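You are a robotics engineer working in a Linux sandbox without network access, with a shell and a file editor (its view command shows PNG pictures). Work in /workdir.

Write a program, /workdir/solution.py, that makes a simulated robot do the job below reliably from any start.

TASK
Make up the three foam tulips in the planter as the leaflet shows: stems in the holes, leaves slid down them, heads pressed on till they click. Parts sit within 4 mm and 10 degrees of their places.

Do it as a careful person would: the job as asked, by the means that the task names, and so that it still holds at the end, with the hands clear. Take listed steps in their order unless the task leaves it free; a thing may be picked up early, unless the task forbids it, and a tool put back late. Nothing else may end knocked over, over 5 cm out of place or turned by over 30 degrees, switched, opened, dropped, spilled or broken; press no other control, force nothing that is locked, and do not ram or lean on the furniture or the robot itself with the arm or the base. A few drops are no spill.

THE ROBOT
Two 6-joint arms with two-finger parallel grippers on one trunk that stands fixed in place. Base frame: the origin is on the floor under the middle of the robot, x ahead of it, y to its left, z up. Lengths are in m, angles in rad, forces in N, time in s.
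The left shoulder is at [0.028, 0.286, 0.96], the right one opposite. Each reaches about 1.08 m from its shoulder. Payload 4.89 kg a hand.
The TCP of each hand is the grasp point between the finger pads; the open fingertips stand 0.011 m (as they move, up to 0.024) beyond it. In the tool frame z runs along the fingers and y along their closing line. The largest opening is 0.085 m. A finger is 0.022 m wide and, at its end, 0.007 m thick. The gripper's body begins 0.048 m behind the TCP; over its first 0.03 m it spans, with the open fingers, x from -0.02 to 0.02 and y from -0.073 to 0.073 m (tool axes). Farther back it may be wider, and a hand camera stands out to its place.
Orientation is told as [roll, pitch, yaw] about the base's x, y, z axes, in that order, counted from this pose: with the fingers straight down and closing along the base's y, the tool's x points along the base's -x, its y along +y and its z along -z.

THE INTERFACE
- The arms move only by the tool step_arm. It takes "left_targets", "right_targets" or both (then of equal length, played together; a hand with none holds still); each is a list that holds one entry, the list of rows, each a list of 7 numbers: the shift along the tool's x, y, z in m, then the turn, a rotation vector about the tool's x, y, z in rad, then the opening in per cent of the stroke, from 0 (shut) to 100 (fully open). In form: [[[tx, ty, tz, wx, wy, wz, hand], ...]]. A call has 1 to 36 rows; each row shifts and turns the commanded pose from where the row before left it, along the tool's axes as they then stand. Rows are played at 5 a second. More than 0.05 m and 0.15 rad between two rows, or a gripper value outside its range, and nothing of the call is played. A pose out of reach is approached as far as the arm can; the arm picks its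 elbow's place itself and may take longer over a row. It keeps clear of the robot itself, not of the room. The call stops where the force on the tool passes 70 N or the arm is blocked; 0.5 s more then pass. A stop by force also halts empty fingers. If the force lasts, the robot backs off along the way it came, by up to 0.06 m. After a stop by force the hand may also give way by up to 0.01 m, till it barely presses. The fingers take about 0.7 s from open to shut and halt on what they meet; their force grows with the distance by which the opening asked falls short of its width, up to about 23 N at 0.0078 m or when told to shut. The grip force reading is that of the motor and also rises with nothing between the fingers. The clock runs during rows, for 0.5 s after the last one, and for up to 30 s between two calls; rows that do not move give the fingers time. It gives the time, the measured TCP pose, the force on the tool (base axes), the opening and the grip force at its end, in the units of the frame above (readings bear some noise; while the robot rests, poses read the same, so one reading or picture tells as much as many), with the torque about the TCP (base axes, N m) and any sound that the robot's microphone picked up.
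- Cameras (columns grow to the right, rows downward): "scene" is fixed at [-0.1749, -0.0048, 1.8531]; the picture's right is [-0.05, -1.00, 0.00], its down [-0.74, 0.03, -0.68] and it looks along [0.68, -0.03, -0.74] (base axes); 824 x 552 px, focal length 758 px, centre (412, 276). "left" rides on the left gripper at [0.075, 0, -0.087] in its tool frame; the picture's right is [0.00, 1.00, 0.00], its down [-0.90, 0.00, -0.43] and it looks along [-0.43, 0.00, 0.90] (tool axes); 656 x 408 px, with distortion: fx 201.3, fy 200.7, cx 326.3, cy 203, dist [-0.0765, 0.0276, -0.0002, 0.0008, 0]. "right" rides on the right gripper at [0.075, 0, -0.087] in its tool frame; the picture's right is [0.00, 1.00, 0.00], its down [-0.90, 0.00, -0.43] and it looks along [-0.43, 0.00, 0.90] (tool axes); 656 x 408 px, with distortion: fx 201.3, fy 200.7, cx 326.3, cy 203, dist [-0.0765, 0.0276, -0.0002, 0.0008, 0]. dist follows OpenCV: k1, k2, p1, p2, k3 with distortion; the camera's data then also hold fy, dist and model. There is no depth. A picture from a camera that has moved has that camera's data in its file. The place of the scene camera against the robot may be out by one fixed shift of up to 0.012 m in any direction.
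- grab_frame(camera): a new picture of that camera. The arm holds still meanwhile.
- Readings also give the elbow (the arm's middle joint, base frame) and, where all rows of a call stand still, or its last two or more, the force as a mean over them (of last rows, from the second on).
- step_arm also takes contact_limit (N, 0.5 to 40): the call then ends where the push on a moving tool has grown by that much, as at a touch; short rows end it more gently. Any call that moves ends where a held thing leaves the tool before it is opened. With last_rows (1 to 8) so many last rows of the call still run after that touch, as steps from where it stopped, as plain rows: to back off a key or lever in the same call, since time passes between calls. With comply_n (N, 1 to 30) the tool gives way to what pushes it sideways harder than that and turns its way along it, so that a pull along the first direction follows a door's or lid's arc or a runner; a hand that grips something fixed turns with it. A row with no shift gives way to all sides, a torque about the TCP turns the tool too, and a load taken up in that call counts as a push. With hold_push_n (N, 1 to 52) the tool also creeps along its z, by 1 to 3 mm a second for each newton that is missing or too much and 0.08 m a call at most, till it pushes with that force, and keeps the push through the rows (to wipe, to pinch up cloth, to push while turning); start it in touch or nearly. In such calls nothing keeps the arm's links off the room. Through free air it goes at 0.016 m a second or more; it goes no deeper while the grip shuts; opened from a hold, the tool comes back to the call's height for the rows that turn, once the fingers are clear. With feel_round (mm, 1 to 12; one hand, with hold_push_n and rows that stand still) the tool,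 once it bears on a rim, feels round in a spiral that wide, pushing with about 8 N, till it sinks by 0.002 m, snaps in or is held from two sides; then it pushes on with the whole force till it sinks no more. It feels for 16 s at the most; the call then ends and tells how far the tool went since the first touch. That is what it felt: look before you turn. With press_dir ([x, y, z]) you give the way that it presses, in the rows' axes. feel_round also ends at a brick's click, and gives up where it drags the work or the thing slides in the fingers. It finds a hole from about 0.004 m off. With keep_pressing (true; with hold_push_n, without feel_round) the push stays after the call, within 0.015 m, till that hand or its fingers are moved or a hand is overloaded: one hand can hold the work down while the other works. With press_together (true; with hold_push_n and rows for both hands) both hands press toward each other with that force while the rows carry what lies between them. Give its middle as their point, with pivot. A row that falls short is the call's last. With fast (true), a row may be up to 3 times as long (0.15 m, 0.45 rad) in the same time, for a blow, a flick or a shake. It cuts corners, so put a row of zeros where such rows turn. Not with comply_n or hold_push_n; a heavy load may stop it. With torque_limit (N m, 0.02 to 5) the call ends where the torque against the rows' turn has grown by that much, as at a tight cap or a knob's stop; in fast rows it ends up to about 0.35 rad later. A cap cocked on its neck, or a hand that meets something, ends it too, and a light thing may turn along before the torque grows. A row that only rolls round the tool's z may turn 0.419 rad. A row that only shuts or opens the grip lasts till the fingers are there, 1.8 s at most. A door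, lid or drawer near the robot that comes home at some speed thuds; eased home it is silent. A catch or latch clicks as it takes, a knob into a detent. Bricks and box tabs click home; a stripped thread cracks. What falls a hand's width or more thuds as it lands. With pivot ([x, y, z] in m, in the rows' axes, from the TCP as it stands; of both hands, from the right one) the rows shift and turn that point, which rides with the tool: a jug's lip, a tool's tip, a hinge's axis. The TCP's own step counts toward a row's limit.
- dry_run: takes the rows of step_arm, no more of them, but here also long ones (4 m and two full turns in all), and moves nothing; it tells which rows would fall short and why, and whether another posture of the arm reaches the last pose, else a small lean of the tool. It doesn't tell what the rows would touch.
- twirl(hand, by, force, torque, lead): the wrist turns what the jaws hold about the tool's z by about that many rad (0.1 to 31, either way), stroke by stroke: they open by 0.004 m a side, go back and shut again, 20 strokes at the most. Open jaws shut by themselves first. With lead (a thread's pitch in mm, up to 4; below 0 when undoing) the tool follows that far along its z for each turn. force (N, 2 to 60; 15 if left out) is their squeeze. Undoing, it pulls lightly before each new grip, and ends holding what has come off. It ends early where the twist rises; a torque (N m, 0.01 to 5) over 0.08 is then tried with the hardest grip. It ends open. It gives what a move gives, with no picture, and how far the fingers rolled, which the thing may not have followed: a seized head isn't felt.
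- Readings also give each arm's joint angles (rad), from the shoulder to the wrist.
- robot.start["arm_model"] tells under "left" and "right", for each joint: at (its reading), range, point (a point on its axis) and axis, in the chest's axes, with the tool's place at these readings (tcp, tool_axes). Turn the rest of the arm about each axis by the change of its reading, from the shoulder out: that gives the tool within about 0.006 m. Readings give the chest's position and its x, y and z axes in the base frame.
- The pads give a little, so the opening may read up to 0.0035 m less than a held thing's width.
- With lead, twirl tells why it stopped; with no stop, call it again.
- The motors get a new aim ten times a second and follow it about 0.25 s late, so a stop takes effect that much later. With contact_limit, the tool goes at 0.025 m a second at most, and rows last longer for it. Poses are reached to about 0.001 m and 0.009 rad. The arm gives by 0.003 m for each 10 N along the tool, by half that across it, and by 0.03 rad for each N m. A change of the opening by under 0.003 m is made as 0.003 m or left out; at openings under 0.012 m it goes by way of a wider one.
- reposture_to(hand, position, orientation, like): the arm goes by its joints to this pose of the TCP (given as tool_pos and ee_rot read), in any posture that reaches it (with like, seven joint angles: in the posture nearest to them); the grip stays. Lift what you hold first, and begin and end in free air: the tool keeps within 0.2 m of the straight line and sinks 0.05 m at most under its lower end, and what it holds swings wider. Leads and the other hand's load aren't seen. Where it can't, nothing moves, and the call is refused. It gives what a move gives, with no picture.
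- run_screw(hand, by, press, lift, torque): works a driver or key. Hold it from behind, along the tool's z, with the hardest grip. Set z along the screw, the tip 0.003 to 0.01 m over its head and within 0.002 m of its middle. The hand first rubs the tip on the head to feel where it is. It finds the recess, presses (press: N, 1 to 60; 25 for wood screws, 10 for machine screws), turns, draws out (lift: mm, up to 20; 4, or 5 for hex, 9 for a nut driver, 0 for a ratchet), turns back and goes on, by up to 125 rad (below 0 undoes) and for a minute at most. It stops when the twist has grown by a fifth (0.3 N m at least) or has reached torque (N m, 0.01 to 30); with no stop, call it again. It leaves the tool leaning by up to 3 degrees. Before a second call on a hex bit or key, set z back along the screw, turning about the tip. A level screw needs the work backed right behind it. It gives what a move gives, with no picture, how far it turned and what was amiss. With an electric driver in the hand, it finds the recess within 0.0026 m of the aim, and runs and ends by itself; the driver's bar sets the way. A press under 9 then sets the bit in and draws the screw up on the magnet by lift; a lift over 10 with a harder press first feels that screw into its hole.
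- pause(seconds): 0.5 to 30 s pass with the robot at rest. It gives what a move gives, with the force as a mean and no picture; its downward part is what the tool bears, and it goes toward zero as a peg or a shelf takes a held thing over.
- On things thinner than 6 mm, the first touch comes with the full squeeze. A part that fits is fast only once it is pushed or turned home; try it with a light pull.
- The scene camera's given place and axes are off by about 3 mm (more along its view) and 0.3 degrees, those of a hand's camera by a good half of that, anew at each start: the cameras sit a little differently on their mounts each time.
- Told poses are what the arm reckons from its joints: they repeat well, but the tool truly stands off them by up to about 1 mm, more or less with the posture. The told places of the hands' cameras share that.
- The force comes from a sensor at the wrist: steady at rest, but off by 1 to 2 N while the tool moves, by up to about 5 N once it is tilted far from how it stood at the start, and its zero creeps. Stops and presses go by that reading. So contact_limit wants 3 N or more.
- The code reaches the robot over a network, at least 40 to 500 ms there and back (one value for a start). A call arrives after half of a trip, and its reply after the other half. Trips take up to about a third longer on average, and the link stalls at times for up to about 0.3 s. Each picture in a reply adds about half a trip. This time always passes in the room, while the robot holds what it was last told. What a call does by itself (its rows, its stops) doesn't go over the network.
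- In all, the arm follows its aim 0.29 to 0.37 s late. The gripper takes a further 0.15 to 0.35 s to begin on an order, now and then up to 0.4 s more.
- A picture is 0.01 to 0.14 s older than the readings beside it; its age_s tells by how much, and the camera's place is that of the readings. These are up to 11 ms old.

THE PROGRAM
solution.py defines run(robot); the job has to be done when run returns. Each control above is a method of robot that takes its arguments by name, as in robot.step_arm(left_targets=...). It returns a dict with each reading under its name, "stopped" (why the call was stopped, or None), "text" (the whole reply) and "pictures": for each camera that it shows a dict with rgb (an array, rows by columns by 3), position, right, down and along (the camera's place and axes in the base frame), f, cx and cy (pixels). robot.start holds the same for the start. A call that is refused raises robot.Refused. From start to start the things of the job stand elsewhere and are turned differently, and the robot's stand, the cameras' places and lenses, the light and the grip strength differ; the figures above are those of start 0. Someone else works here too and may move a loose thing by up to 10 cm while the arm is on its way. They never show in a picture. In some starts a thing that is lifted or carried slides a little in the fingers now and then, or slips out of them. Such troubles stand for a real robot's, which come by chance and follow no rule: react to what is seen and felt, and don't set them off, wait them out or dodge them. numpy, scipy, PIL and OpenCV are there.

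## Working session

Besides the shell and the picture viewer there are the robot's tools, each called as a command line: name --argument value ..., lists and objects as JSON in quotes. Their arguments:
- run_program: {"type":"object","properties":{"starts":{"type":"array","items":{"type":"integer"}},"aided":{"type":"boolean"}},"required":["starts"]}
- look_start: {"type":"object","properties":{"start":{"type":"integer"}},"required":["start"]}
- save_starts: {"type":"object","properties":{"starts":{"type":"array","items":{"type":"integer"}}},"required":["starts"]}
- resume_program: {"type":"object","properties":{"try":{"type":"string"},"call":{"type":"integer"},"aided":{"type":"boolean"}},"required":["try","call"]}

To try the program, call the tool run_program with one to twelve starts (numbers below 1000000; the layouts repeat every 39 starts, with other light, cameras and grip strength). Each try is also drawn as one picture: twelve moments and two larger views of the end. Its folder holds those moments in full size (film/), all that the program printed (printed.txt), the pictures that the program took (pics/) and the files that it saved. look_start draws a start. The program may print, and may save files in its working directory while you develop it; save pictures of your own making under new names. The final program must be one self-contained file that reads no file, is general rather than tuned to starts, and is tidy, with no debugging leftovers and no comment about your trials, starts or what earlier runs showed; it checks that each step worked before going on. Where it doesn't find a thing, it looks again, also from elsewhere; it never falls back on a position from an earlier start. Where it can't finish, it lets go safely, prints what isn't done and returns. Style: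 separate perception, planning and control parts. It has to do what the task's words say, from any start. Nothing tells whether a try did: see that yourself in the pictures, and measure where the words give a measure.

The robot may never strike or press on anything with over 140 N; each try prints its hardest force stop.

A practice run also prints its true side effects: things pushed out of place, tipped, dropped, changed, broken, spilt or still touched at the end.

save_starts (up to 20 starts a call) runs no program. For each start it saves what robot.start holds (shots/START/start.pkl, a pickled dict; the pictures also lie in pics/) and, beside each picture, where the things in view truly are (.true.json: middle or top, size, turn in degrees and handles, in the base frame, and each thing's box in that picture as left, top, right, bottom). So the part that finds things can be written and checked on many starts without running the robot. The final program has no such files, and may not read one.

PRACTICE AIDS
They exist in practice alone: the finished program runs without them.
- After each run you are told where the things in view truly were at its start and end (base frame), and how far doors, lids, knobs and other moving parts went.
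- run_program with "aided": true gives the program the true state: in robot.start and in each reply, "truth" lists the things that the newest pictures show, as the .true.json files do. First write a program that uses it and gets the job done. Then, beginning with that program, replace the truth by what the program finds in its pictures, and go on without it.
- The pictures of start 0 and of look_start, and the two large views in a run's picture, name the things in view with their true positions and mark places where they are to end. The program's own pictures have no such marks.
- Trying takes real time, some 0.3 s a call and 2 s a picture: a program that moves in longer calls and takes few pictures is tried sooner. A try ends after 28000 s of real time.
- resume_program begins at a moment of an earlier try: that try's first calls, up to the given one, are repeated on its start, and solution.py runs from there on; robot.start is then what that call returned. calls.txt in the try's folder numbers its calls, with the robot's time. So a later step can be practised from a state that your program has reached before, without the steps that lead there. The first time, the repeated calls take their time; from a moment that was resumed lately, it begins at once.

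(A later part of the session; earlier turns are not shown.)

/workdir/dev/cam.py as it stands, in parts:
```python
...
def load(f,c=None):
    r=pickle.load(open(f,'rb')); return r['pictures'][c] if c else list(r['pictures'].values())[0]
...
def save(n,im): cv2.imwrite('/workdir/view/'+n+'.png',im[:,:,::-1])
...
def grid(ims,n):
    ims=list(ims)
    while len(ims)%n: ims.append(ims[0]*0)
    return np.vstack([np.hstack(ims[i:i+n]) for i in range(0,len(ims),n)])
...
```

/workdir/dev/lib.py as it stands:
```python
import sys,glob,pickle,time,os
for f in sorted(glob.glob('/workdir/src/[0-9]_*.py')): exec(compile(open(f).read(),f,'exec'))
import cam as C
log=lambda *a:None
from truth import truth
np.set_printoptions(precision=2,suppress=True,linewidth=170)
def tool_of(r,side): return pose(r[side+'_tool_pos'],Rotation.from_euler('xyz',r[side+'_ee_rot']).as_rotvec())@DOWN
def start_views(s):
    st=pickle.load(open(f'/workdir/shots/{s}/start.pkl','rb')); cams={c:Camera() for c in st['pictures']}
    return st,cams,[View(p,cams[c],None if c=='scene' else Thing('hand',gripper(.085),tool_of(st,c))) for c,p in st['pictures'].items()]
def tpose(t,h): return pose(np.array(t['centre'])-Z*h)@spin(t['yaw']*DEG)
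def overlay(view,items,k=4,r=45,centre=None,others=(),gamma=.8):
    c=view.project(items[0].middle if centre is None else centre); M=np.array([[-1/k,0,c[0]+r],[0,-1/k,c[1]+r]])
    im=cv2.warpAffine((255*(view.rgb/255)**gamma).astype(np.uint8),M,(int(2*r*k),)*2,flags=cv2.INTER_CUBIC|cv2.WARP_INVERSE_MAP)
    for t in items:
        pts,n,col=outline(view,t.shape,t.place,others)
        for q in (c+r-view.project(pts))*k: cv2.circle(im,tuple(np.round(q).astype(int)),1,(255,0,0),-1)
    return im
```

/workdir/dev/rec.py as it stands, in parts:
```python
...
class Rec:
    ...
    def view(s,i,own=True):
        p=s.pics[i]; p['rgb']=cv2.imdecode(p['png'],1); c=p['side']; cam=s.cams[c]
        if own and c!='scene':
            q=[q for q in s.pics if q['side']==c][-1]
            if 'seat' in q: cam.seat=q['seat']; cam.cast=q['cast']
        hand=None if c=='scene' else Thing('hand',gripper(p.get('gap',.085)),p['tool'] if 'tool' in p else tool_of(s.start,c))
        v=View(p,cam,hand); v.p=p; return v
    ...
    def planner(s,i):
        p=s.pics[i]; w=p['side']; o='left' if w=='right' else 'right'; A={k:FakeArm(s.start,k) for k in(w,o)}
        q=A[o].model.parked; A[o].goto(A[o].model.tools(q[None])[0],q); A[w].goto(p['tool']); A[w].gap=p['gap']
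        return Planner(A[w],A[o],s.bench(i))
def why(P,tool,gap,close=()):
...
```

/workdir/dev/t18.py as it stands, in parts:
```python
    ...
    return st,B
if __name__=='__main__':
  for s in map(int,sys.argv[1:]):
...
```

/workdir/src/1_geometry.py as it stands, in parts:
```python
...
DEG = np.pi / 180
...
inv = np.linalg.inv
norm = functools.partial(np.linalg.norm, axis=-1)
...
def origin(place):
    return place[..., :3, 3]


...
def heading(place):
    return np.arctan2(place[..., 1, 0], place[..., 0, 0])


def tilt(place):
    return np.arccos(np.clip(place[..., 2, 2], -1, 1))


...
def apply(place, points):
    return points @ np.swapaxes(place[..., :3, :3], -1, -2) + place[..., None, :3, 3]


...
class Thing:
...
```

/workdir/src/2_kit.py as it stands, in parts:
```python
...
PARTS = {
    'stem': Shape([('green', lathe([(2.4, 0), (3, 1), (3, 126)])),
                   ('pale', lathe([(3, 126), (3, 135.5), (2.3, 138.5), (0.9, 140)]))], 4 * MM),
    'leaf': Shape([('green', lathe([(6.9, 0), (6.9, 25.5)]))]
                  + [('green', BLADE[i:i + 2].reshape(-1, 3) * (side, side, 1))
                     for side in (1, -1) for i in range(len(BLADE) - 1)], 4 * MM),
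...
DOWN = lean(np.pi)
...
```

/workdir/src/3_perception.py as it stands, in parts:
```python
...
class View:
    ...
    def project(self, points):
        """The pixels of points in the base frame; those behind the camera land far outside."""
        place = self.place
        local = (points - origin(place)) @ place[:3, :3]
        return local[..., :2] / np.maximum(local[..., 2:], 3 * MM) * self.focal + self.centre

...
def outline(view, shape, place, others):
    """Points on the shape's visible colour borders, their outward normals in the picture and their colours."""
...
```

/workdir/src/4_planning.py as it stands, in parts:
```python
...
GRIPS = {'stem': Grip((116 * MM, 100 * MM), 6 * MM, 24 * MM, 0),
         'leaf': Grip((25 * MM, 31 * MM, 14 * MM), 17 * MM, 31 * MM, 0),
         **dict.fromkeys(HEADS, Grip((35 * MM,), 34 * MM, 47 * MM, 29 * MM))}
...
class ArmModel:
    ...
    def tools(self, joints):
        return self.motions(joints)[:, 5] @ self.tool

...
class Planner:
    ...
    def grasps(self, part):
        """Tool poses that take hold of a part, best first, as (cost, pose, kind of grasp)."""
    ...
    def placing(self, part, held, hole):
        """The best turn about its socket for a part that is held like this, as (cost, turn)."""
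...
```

```bash
cd /workdir/runs; f(){ sed 's/stopped in row \([0-9]*\).*tool got/STOP\1/' 011_start$1/log.txt | awk -v a=$2 -v b=$3 '$1>=a && $1<=b' | cut -c1-170; }; echo S4; f 4 113 127 | grep -v '^ *[0-9]* p[0-9]* *planter'; echo S6; f 6 42 58 | grep -v 'mv 2 '; echo S2; f 2 222 254 | grep -v 'mv \|planter'; echo S7; f 7 19 19 | grep 'leaf' | cut -c1-100;  f 7 33 41 | grep 'cand leaf'; f 7 131 133
```

```text
S4
113 p36     mv 5  e [0.1 0.1 -0.1] 0.00 F [0.0 -0.2 0.1] gap 31.70 0.10 t 225.40  
114 p37   DONE 0.76 0.97 <leaf e[1.2 0.7 0.7] t0.2/0.0 y-0.1> off [-0.0 0.0 -0.0] [0.1 0.2 -0.8]
114 p37 PICK <leaf e[1.0 0.5 0.4] t0.0/0.0 y-0.4> 0 0.61 0.00
115 p37     mv 17  e [0.1 0.7 0.3] 0.32 F [0.2 -0.7 0.4] gap 31.70 0.10 t 230.30  
116 p38   pres bo:1.00 bo:1.00 wh:1.00 le:0.97
116 p38   refit 0.83 0.97 <leaf e[0.8 0.6 0.4] t0.1/0.0 y0.1>
117 p38     mv 2  e [-0.0 -0.4 0.4] 0.36 F [0.2 0.0 0.2] gap 31.70 0.20 t 232.10  
118 p38     mv 15 5 e [-0.0 -0.1 -0.9] 0.51 F [0.1 -0.5 0.2] gap 31.70 0.00 t 235.90  
119 p38     mv 2  e [0.2 -0.2 0.5] 0.37 F [-0.1 -0.6 0.5] gap 31.70 0.00 t 237.20  
120 p38     mv 2  e [0.0 0.0 0.0] 0.00 F [0.0 -0.3 0.8] gap 15.80 30.70 t 239.10  
121 p38     mv 5  e [-0.3 -0.1 0.0] 0.11 F [-0.3 -0.6 -0.2] gap 14.50 30.70 t 241.10  
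122 p39   held 0.37 0.90 14.50 <leaf e[0.9 1.0 19.5] t1.3/12.0 y-4.7> d [-0.5 -0.0 0.9] [1.0 1.0 4.8]
123 p39     mv 16  e [0.3 -0.8 -0.5] 0.37 F [-0.5 -0.2 0.1] gap 14.50 30.50 t 245.70  
124 p40   held 0.37 0.95 14.50 <leaf e[0.6 -0.7 20.1] t0.2/11.0 y-3.3> d [-0.1 -0.0 -0.9] [0.3 0.1 -0.9]
124 p40   stem 0.59 <stem e[0.5 0.3 0.2] t0.9/1.0> [-1.0 -1.5 -0.0]
125 p40     mv 4  e [-0.2 0.3 0.2] 0.21 F [-0.2 -0.5 0.1] gap 14.50 30.90 t 247.80  
126 p41   held 0.38 1.00 14.50 <leaf e[1.8 -0.4 20.3] t1.1/11.0 y-4.6> d [-0.6 -0.0 -0.4] [0.1 1.2 0.5]
126 p41   stem 0.62 <stem e[0.5 0.3 0.2] t1.0/1.0> [-1.1 -1.5 -0.0]
127 p41     mv 3  e [1.1 0.9 14.4] 0.56 F [-0.4 0.0 25.2] gap 14.50 30.90 t 249.70  
127 p41 SETBACK the right arm did not get through: None
127 p41 EXC Traceback (most recent call last):
127 p41 real 346.26 cpu 24.10
S6
 43 p18     mv 5  e [-0.1 0.1 0.1] 0.00 F [-0.1 -0.1 -0.1] gap 5.60 31.80 t 111.90  
 44 p19   held 0.56 0.96 5.60 <stem e[-1.2 1.5 13.4] t2.0/1.0> d [-0.1 0.5 0.0] [-0.2 0.8 0.0]
 45 p19     mv 9  e [0.3 0.5 0.0] 0.22 F [0.0 -0.3 0.1] gap 5.60 31.30 t 114.90  
 46 p20   held 0.74 0.96 5.60 <stem e[-3.0 1.8 15.4] t2.2/1.0> d [-1.5 0.3 -2.2] [0.6 1.9 -0.2]
 46 p20   planter 0.90 [0.0 -0.3 -0.0] 0.08
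 46 p20   hole [-0.1 0.0 -2.0]
 47 p20     mv 4  e [0.2 0.1 0.4] 0.44 F [0.1 -0.2 0.5] gap 5.60 31.40 t 116.90  
 48 p21   held 0.76 0.96 5.60 <stem e[-3.0 0.8 15.9] t0.1/3.0> d [-0.6 0.3 -0.3] [-0.0 0.3 -0.2]
 48 p21   planter 0.78 [0.0 -0.1 -0.0] 0.03
 48 p21   hole [-0.2 0.4 -2.0]
 49 p21     mv 3  e [0.6 0.3 9.2] 0.44 F [-0.9 -1.1 19.2] gap 5.60 31.50 t 118.60  
 52 p21     mv 9 3.50 e [0.5 0.3 11.3] 0.63 F [0.4 0.3 0.4] gap 5.60 31.40 t 122.70 STOP5 
 52 p21   ENTER 0 True -0.26 [0.4 0.3 0.4]
 53 p21     mv 3  e [-0.7 -0.4 0.2] 0.72 F [0.1 0.0 -0.4] gap 5.60 31.10 t 124.10  
 54 p22   held 0.70 1.00 5.60 <stem e[0.3 1.4 1.6] t2.0/3.0> d [-0.2 0.0 -0.2] [0.2 -2.6 0.1]
 54 p22   planter 0.78 [-0.3 -0.1 -0.0] 0.08
 54 p22   hole [0.3 0.3 -2.0]
 55 p22     mv 3  e [-0.6 -0.4 -0.8] 0.28 F [0.2 -0.2 0.0] gap 5.60 30.50 t 125.90  
 56 p22     mv 9 3.50 e [0.6 -0.3 0.4] 0.27 F [-0.2 -0.2 0.0] gap 5.60 31.20 t 128.40  
 56 p22   ENTER 0 False 10.55 [-0.2 -0.2 0.0]
 57 p22     mv 8 6 e [0.4 -0.1 1.1] 0.20 F [2.6 -0.5 2.2] gap 5.60 31.00 t 130.90  
 58 p22     mv 7 3.50 e [0.7 0.0 7.1] 0.38 F [1.8 -0.2 -1.4] gap 5.60 31.00 t 132.70 STOP6 
 58 p22   HOME [-0.4 0.7 45.9] [1.8 -0.2 -1.4] 
S2
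222 p67   pres bo:1.00 bo:1.00 ye:1.00
222 p67   refit 0.86 1.00 <yellow e[-0.2 1.4 -1.9] t0.2/0.0>
229 p68   held 0.45 1.00 29.50 <yellow e[0.7 0.6 -0.7] t2.5/2.0> d [-1.1 0.3 -1.6] [-0.1 2.3 -1.0]
231 p69   held 0.44 1.00 29.50 <yellow e[0.9 0.4 -2.2] t2.3/2.0> d [0.0 0.8 1.6] [2.1 -0.2 -0.3]
231 p69   stem 0.60 <stem e[-0.6 0.5 0.2] t0.3/0.0> [-0.5 -0.4 0.0]
233 p70   held 0.63 1.00 33.50 <yellow e[1.0 1.0 -2.6] t10.1/4.0> d [-1.6 0.2 -0.2] [-0.8 9.9 0.0]
233 p70   stem 0.66 <stem e[-0.5 0.6 0.2] t0.5/0.0> [-0.9 -0.5 0.0]
235 p70   ENTER 0 True 1.77 [-0.3 0.0 1.9]
237 p71   held 0.70 1.00 33.50 <yellow e[1.4 0.6 -2.1] t4.9/12.0> d [0.9 0.1 -0.1] [0.3 -5.1 -0.4]
237 p71   stem 0.67 <stem e[-0.7 0.6 0.2] t0.3/0.0> [-0.3 -0.6 0.0]
239 p71   ENTER 0 True 2.54 [0.0 0.0 0.4]
241 p72   held 0.63 1.00 33.50 <yellow e[0.5 0.7 -1.9] t1.0/7.0> d [-0.2 -0.3 -0.2] [-0.7 1.0 -0.1]
241 p72   stem 0.63 <stem e[-1.8 0.6 0.3] t1.1/1.0> [-2.3 -0.3 0.1]
243 p72   ENTER 2.50 True 2.69 [0.1 0.6 0.2]
245 p73   held 0.66 1.00 33.50 <yellow e[1.0 1.0 -2.5] t1.5/8.0> d [-0.4 0.3 0.3] [0.2 1.5 -0.7]
245 p73   stem 0.57 <stem e[-2.6 0.7 0.3] t0.4/2.0> [-0.7 -0.8 0.1]
248 p73   ENTER -2.50 True 3.91 [-0.2 0.6 1.9]
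250 p74   held 0.63 1.00 33.50 <yellow e[0.5 0.8 -1.6] t2.3/9.0> d [0.5 0.0 -0.2] [0.9 -2.3 -0.1]
250 p74   stem 0.54 <stem e[-2.7 -0.1 0.3] t0.5/3.0> [-0.6 -1.2 0.1]
252 p74   ENTER 5 False 10.87 [-0.5 -0.3 0.5]
254 p74   HOME [-1.6 -0.6 22.9] [-0.5 -0.5 2.3] 
S7
 19 p11   cand leaf 0.85 0.97 <leaf e[1.7 0.4 -0.5] t0.1/0.0 y-0.2>
 19 p11   cand leaf 0.85 0.96 <leaf e[1.3 0.3 -0.7] t0.8/0.0 y-0.7>
 19 p11   cand leaf 0.31 0.78 <leaf e[-6.0 7.3 11.3] t97.2/0.0 y-37.1>
 19 p11   cand leaf 0.78 0.91 <leaf e[1.7 0.6 -0.5] t87.0/87.0>
131 p42   DONE 0.85 0.97 <leaf e[0.1 0.6 2.4] t0.7/0.0 y0.9> off [0.2 0.1 1.7] [0.1 0.7 -2.1]
131 p42 PICK <leaf e[-115.2 -64.9 -36.2] t108.3/0.0 y-65.3> 2 14.95 70.00
132 p42     mv 16  e [0.1 0.6 -0.4] 0.16 F [0.6 0.3 -0.7] gap 30.80 0.10 t 239.40  
133 p43   pres bo:1.00 bo:1.00 wh:1.00 le:0.00 le:0.90
133 p43   refit 0.00 0.00 <leaf e[-115.2 -64.9 -36.2] t108.3/0.0 y-64.6>
133 p43 SETBACK the leaf is no longer where it was
```

```bash
cd /workdir/dev; cat > t20.py <<'E'
from rec import *
def crop(v,items=(),k=2.4,c=(326,215),r=(66,100)):
    M=np.array([[-1/k,0,c[0]+r[0]],[0,-1/k,c[1]+r[1]]]); im=cv2.warpAffine((255*(v.rgb/255)**.7).astype(np.uint8),M,(int(2*r[0]*k),int(2*r[1]*k)),flags=cv2.INTER_CUBIC|cv2.WARP_INVERSE_MAP)
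    for t in items:
        pts,n,col=outline(v,t.shape,t.place,())
        for q in (np.add(c,r)-v.project(pts))*k: cv2.circle(im,tuple(np.round(q).astype(int)),1,(255,0,0),-1)
    return im
if __name__=='__main__':
    ims=[]
    for a in sys.argv[1:]:
        d,i=a.split(':'); R=Rec(d); v=R.view(int(i)); p=v.p
        im=crop(v,[Thing('',PARTS[p['name']],p['held'])] if 'held' in p else []); cv2.putText(im,a[-10:],(4,14),0,.45,(255,255,0),1); ims.append(im)
    C.save('a',C.grid(ims,4))
E
python t20.py 011_start6:19 011_start6:21 011_start6:22 011_start4:39 011_start4:41 011_start2:68 011_start2:70 011_start2:71; grep 'stock' ../runs/011_start7/log.txt | grep -o '<leaf[^>]*>'
```

```text
<leaf e[1.7 0.4 -0.5] t0.1/0.0 y-0.2>
<leaf e[1.3 0.3 -0.7] t0.8/0.0 y-0.7>
<leaf e[1.7 0.6 -0.5] t87.0/87.0>
<leaf e[1.7 0.5 -0.1] t0.6/0.0 y-0.6>
<leaf e[1.4 0.2 -0.5] t0.5/0.0 y-0.7>
<leaf e[-9.2 11.1 19.8] t108.3/0.0 y-12.3>
<leaf e[1.8 0.4 -0.6] t86.6/87.0>
```

View /workdir/view/a.png

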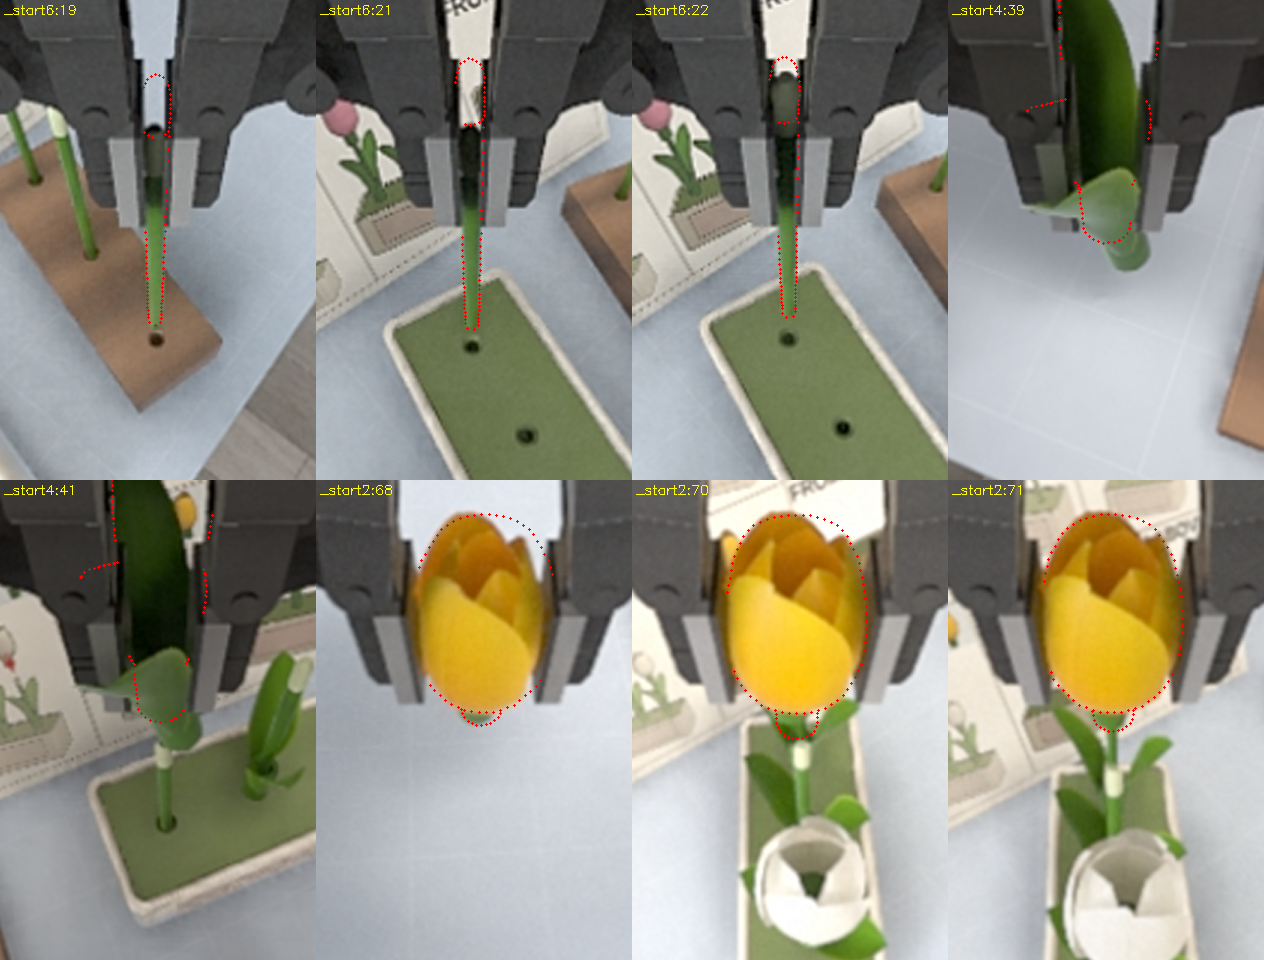

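```bash
cd /workdir/dev; cat > t19.py <<'E'
from rec import *
d,i,name=sys.argv[1:4]; R=Rec(d); P=R.planner(int(i)); B=P.bench
for y in [p for p in B.loose if p.name==name]:
    print(y.name,apply(inv(B.table.place),origin(y.place)[None]),round(heading(y.place)/DEG),round(tilt(y.place)/DEG))
    old=P.rate
    def rate(tools,stages,close=()):
        for T in tools[:int(sys.argv[4])]:
            w=why(P,T,GRIPS[name].opening,close); w.pop('floor'); w.pop(name+'@',None) if 0 else 0
            print(round(tilt(T@DOWN)/DEG),round(heading(T@DOWN)/DEG),{k:(v[0] if isinstance(v,tuple) else v) for k,v in w.items() if k!='trunk' or v<30})
        return old(tools,stages,close)
    P.rate=rate; G=P.grasps(y); P.rate=old; print(len(G),[(round(c,1),round(k[0]/DEG),P.placing(y,inv(g)@y.place,int(sys.argv[5]))[0]) for c,g,k in G[:5]])
E
python t19.py 011_start6 48 leaf 16 2 | sed 's/np.float64//g' | cut -c1-200; python t19.py 011_start9 47 leaf 16 2| sed 's/np.float64//g' | cut -c1-200;  python - <<'E'
from rec import *
ims=[]
for d,i in (('011_start6',45),('011_start9',46),('011_start3',50),('011_start7',42)):
    R=Rec(d); v=R.view(i); ims.append(np.ascontiguousarray(v.rgb.astype(np.uint8)[::-1,::-1]))
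C.save('a',C.grid(ims,2))
E
```

```text
leaf [[-0.03 -0.14 -0.  ]] 25 0
0 25 {'strain': 0.0, 'all': -4.8, 'planter@': (-4.8), 'leaf@': (5.2), 'stem@': (8.1)}
0 25 {'strain': 0.0, 'all': -3.0, 'planter@': (-3.0), 'leaf@': (5.1), 'stem@': (8.9)}
15 25 {'strain': 0.0, 'all': -4.4, 'planter@': (-4.4), 'leaf@': (1.6)}
15 25 {'strain': 0.0, 'all': -1.5, 'planter@': (-1.5), 'leaf@': (5.1)}
30 25 {'strain': 0.0, 'all': -4.8, 'planter@': (-4.8), 'leaf@': (-1.0)}
30 25 {'strain': 0.0, 'all': -1.9, 'planter@': (-1.9), 'leaf@': (4.2)}
45 25 {'strain': 0.0, 'all': -1.7, 'planter@': (-1.7), 'leaf@': (1.9)}
55 25 {'strain': 0.0, 'all': -3.9, 'planter@': (0.3), 'board@': (9.0), 'leaf@': (5.9)}
0 -155 {'strain': 2.7, 'all': -4.8, 'planter@': (-4.8), 'leaf@': (5.2), 'stem@': (8.1)}
0 -155 {'strain': 2.7, 'all': -3.0, 'planter@': (-3.0), 'leaf@': (5.1), 'stem@': (8.9)}
15 -155 {'strain': 2.9, 'all': -4.9, 'planter@': (-4.9), 'leaf@': (8.8), 'stem@': (8.2)}
15 -155 {'strain': 2.9, 'all': -4.6, 'planter@': (-4.6), 'leaf@': (8.1), 'stem@': (9.0)}
30 -155 {'strain': inf, 'all': -6.4, 'planter@': (-6.4), 'leaf@': (1.8), 'stem@': (4.4)}
30 -155 {'strain': inf, 'all': -6.0, 'planter@': (-6.0), 'leaf@': (2.4), 'stem@': (3.9)}
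45 -155 {'strain': inf, 'all': -8.8, 'leaflet_arm': 23, 'planter@': (-8.8), 'leaf@': (-2.0), 'stem@': (2.6)}
55 -155 {'strain': inf, 'all': -26.3, 'leaflet@': (3.2), 'leaflet_arm': -16, 'planter@': (-11.9), 'leaf@': (3.9), 'stem@': (3.1)}
0 []
leaf [[-0.24  0.06 -0.  ]] 72 0
0 72 {'strain': 0.0, 'all': -0.5, 'leaflet@': (7.5), 'leaf@': (5.2)}
0 72 {'strain': 0.0, 'all': -3.0, 'leaflet@': (5.0), 'leaf@': (5.1)}
15 72 {'strain': 0.0, 'all': -7.4, 'leaflet@': (0.6), 'leaf@': (1.6)}
15 72 {'strain': 0.0, 'all': -5.2, 'leaflet@': (2.8), 'leaf@': (5.1)}
30 72 {'strain': 0.0, 'all': -7.5, 'leaflet@': (0.5), 'leaf@': (-1.0)}
30 72 {'strain': 0.0, 'all': -5.4, 'leaflet@': (2.6), 'leaf@': (4.2)}
45 72 {'strain': 0.0, 'all': -8.9, 'leaflet@': (-0.9), 'board@': (9.1), 'leaf@': (2.1)}
55 72 {'strain': 0.0, 'all': -24.7, 'leaflet@': (-2.6), 'board@': (0.5), 'board_arm': 24, 'white_arm': -15, 'leaf@': (5.8)}
0 -108 {'strain': 0.0, 'all': -0.5, 'leaflet@': (7.5), 'leaf@': (5.2)}
0 -108 {'strain': 0.0, 'all': -3.0, 'leaflet@': (5.0), 'leaf@': (5.1)}
15 -108 {'strain': 0.0, 'all': 2.4, 'leaflet@': (10.4), 'leaf@': (1.6)}
15 -108 {'strain': 0.0, 'all': 2.6, 'leaflet@': (11.4), 'leaf@': (5.1)}
30 -108 {'strain': 1.7, 'all': -50.2, 'leaf@': (-1.0)}
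30 -108 {'strain': 1.7, 'all': -50.2, 'leaf@': (4.2)}
45 -108 {'strain': inf, 'all': -248.0, 'leaflet_arm': 15, 'board_arm': 9, 'leaf@': (2.1), 'leaf_arm': 12}
55 -108 {'strain': inf, 'all': -595.6, 'leaf@': (5.8), 'trunk': -184}
0 []
```

View /workdir/view/a.png

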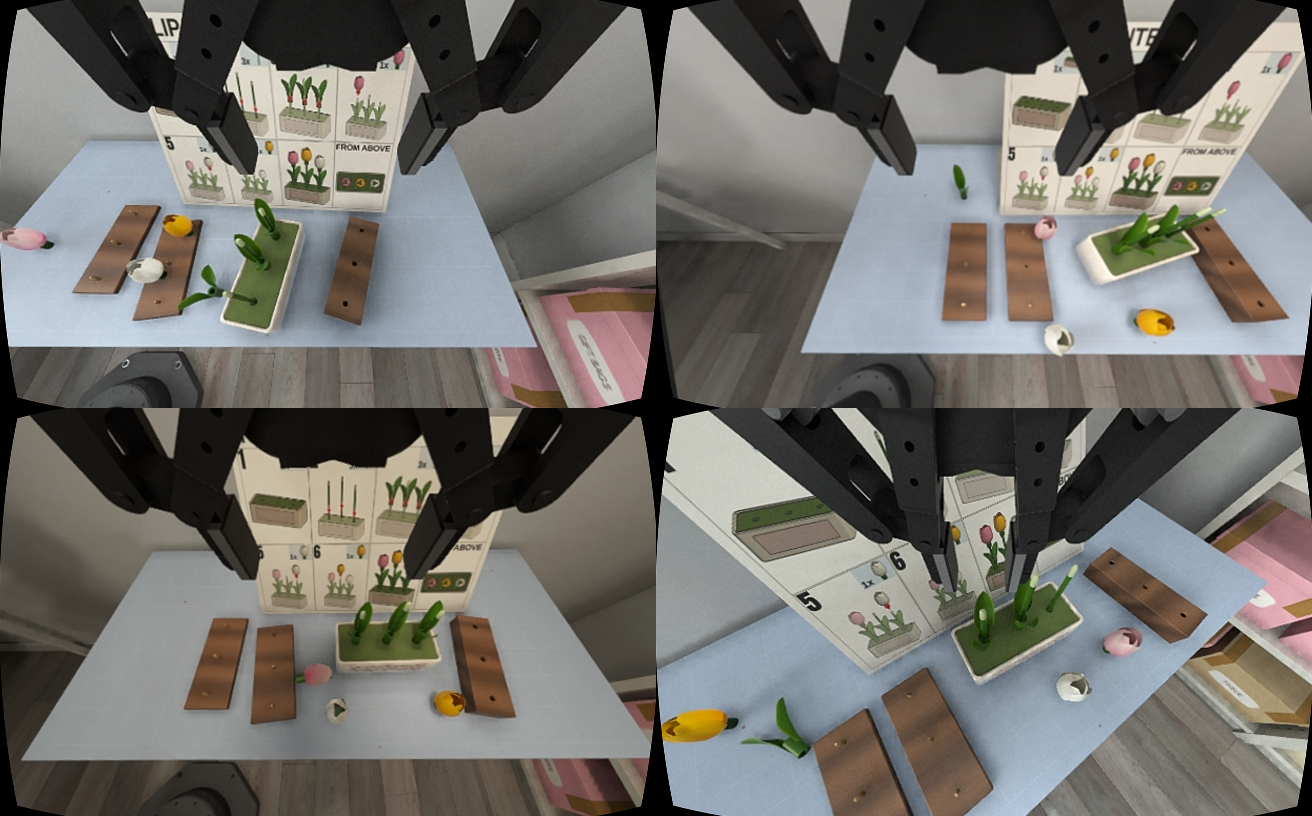

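```bash
cd /workdir/dev; cat > moves.py <<'E'
import sys,glob,pickle,numpy as np
for d in sorted(glob.glob('/workdir/runs/'+sys.argv[1])):
    r=pickle.load(open(d+'/rec.pkl','rb')); last={}; out=[]
    for i,p in enumerate(r['pics']):
        for t in p['truth'] or []:
            n=t['name']
            if n in('tulip stem','tulip leaf sleeve','tulip head'): continue
            c=np.array(t['centre'])
            if n in last and np.linalg.norm(c-last[n][0])>.0025: out.append('%s p%d-%d %s y%d'%(n,last[n][1],i,np.round((c-last[n][0])*1e3)[:2],t['yaw']-last[n][2]))
            last[n]=(c,i,t['yaw'])
    print(d.split('/')[-1],out)
E
python moves.py '01[01]_*'; python -c "
import pickle;r=pickle.load(open('/workdir/runs/011_start6/rec.pkl','rb'));print(r['pics'][20]['truth'][:2]); print(r['start'].keys())"; sed 's/stopped in row \([0-9]*\).*tool got/STOP\1/' ../runs/011_start6/log.txt | awk '$1>=100 && $1<=141' | grep -v 'planter\|mv 2 ' | cut -c1-150
```

```text
010_start0 []
011_start1 []
011_start2 []
011_start3 []
011_start4 []
011_start6 ['leaf board p39-40 [12.  4.] y-2']
011_start7 []
011_start8 []
011_start9 []
[{'name': 'tulip planter', 'centre': [0.732, -0.158, 0.749], 'size': [0.164, 0.074, 0.058], 'yaw': -146.0, 'tilt': 0, 'foot_top_z': [0.72, 0.778]}, {'name': 'tulip stem', 'centre': [0.774, -0.13, 0.893], 'size': [0.006, 0.006, 0.14], 'yaw': -41.0, 'tilt': 1, 'foot_top_z': [0.823, 0.963]}]
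dict_keys(['stopped', 'text', 'clock', 'left_tool_pos', 'left_ee_rot', 'left_wrist_force', 'left_torque', 'left_finger_gap', 'left_grip_force', 'left_joint angles', 'left_elbow', 'right_tool_pos', 'right_ee_rot', 'right_wrist_force', 'right_torque', 'right_finger_gap', 'right_grip_force', 'right_joint angles', 'right_elbow', 'chest position', 'chest axes', 'truth', 'arm_model'])
101 p32     mv 5  e [-0.0 0.3 0.1] 0.00 F [0.0 0.1 -0.4] gap 24.00 0.00 t 201.60  
102 p33   DONE 0.78 1.00 <stem e[-1.5 1.2 0.1] t1.6/2.0> off [-0.2 -0.0 -0.0] [-0.3 1.6 -0.0]
102 p33 PICK <leaf e[-1.6 0.1 -0.2] t0.2/0.0 y-0.6> 1 0.41 0.00
104 p33     mv 27  e [0.9 -0.0 -1.3] 0.45 F [0.3 0.1 -0.1] gap 30.70 0.10 t 210.30  
105 p34   pres bo:1.00 pi:1.00 le:1.00 le:1.00
105 p34   refit 0.81 0.97 <leaf e[-1.6 0.7 -0.1] t0.2/0.0 y-0.0>
107 p34     mv 14 5 e [0.1 0.2 0.5] 0.18 F [-0.1 0.4 -0.1] gap 30.70 0.10 t 215.50  
110 p34     mv 5  e [-0.1 0.1 -0.6] 0.00 F [-0.3 0.0 -0.4] gap 18.70 31.30 t 220.40  
111 p35   held 0.86 1.00 18.70 <leaf e[-1.9 1.0 0.3] t0.2/0.0 y1.4> d [0.7 0.5 -2.0] [0.1 0.2 -1.4]
112 p35     mv 18  e [-1.8 -0.2 3.0] 0.44 F [0.0 0.7 -0.1] gap 18.00 31.90 t 225.20  
113 p36   held 0.73 1.00 18.00 <leaf e[-1.2 -0.0 2.1] t5.2/6.0 y1.2> d [-1.1 0.3 -3.7] [0.1 -5.5 -0.2]
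113 p36   stem 0.60 <stem e[-1.9 1.0 0.1] t2.0/2.0> [4.5 0.6 -0.1]
114 p36     mv 4  e [0.3 0.7 -0.7] 0.26 F [0.3 -0.2 0.2] gap 18.00 32.50 t 227.20  
115 p37   held 0.73 1.00 18.00 <leaf e[-1.3 0.1 2.3] t0.1/1.0 y0.1> d [0.0 -0.0 -0.5] [-0.1 0.2 1.1]
115 p37   stem 0.65 <stem e[-1.9 0.9 0.1] t1.8/2.0> [4.4 0.7 -0.1]
116 p37     mv 3  e [-0.6 -0.4 0.3] 0.32 F [-0.2 0.1 0.4] gap 18.00 32.00 t 229.00  
118 p37     mv 9 3.50 e [0.1 0.6 -0.1] 0.50 F [0.1 0.1 0.2] gap 18.00 31.70 t 232.80  
118 p37   ENTER 0 False 11.13 [0.1 0.1 0.2]
119 p37     mv 6 3.50 e [-0.0 -0.5 -0.6] 0.32 F [0.1 0.1 0.4] gap 18.00 31.60 t 234.80  
119 p37   HOME [0.0 0.4 28.6] [0.1 0.1 0.4] 
121 p37     mv 5  e [-0.4 0.5 0.4] 0.00 F [0.3 0.0 0.1] gap 31.60 0.00 t 238.20  
122 p38   DONE 0.90 1.00 <leaf e[-1.4 1.4 1.0] t0.7/0.0 y0.9> off [0.0 0.4 0.4] [-0.6 0.2 -4.1]
122 p38 PICK <leaf e[-1.4 0.3 0.2] t0.1/0.0 y0.2> 0 9.85 0.00
123 p38     mv 20  e [-0.6 -0.3 0.3] 0.22 F [0.2 0.0 -0.1] gap 31.60 0.10 t 243.50  
124 p39   pres bo:1.00 bo:1.00 ye:1.00 wh:1.00 le:1.00 le:1.00
124 p39   refit 0.77 0.97 <leaf e[-1.7 0.6 0.2] t0.3/0.0 y0.2>
126 p39     mv 15 5 e [0.1 0.4 -0.4] 0.57 F [0.0 0.8 0.4] gap 31.60 0.70 t 249.00  
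129 p39     mv 5  e [-0.4 -0.5 -0.6] 0.11 F [0.4 0.1 -0.5] gap 17.50 32.70 t 253.60  
130 p40   held 0.78 1.00 17.50 <leaf e[-2.2 1.3 -0.8] t5.6/7.0 y2.0> d [0.3 -0.0 0.4] [0.3 5.7 1.3]
131 p40     mv 36  e [-0.2 -0.9 -0.8] 0.42 F [0.3 0.2 -0.2] gap 17.50 32.20 t 262.00  
132 p40     mv 19  e [-0.3 -0.2 -0.4] 0.27 F [0.2 0.1 0.1] gap 17.50 31.90 t 266.60  
133 p41   held 0.82 1.00 17.50 <leaf e[-1.2 -0.2 0.8] t1.5/1.0 y1.2> d [1.1 0.1 -1.7] [0.3 1.4 0.8]
133 p41   stem 0.52 <stem e[-1.4 1.4 0.1] t0.5/0.0> [-0.5 0.8 0.0]
134 p41     mv 4  e [0.4 0.2 0.1] 0.58 F [0.1 -0.2 0.6] gap 17.50 32.00 t 268.60  
135 p42   held 0.82 1.00 17.50 <leaf e[-1.9 1.4 1.8] t0.6/1.0 y1.3> d [1.0 -0.1 -1.2] [0.1 -0.2 -0.2]
135 p42   stem 0.61 <stem e[-1.3 1.4 0.1] t0.5/0.0> [-0.7 0.7 -0.0]
136 p42     mv 3  e [0.3 0.1 0.2] 0.36 F [0.0 -0.1 0.4] gap 17.50 32.30 t 270.40  
137 p42     mv 9 3.50 e [-0.7 -0.1 -0.3] 0.27 F [0.3 -0.3 0.6] gap 16.80 32.20 t 273.00  
137 p42   ENTER 0 False 11.28 [0.3 -0.3 0.6]
138 p42     mv 6 3.50 e [0.1 -0.4 -0.4] 0.27 F [0.2 -0.1 0.4] gap 16.80 32.70 t 274.90  
138 p42   HOME [-0.0 0.4 28.4] [0.2 -0.1 0.4] 
140 p42     mv 5  e [0.0 0.3 0.2] 0.00 F [0.4 0.1 0.0] gap 31.20 0.10 t 278.60  
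141 p43   DONE 0.79 1.00 <leaf e[-1.4 1.3 0.6] t0.9/0.0 y2.6> off [-0.1 -0.1 -0.0] [0.8 0.4 -21.4]
141 p43 SETBACK no leaf can be reached
```

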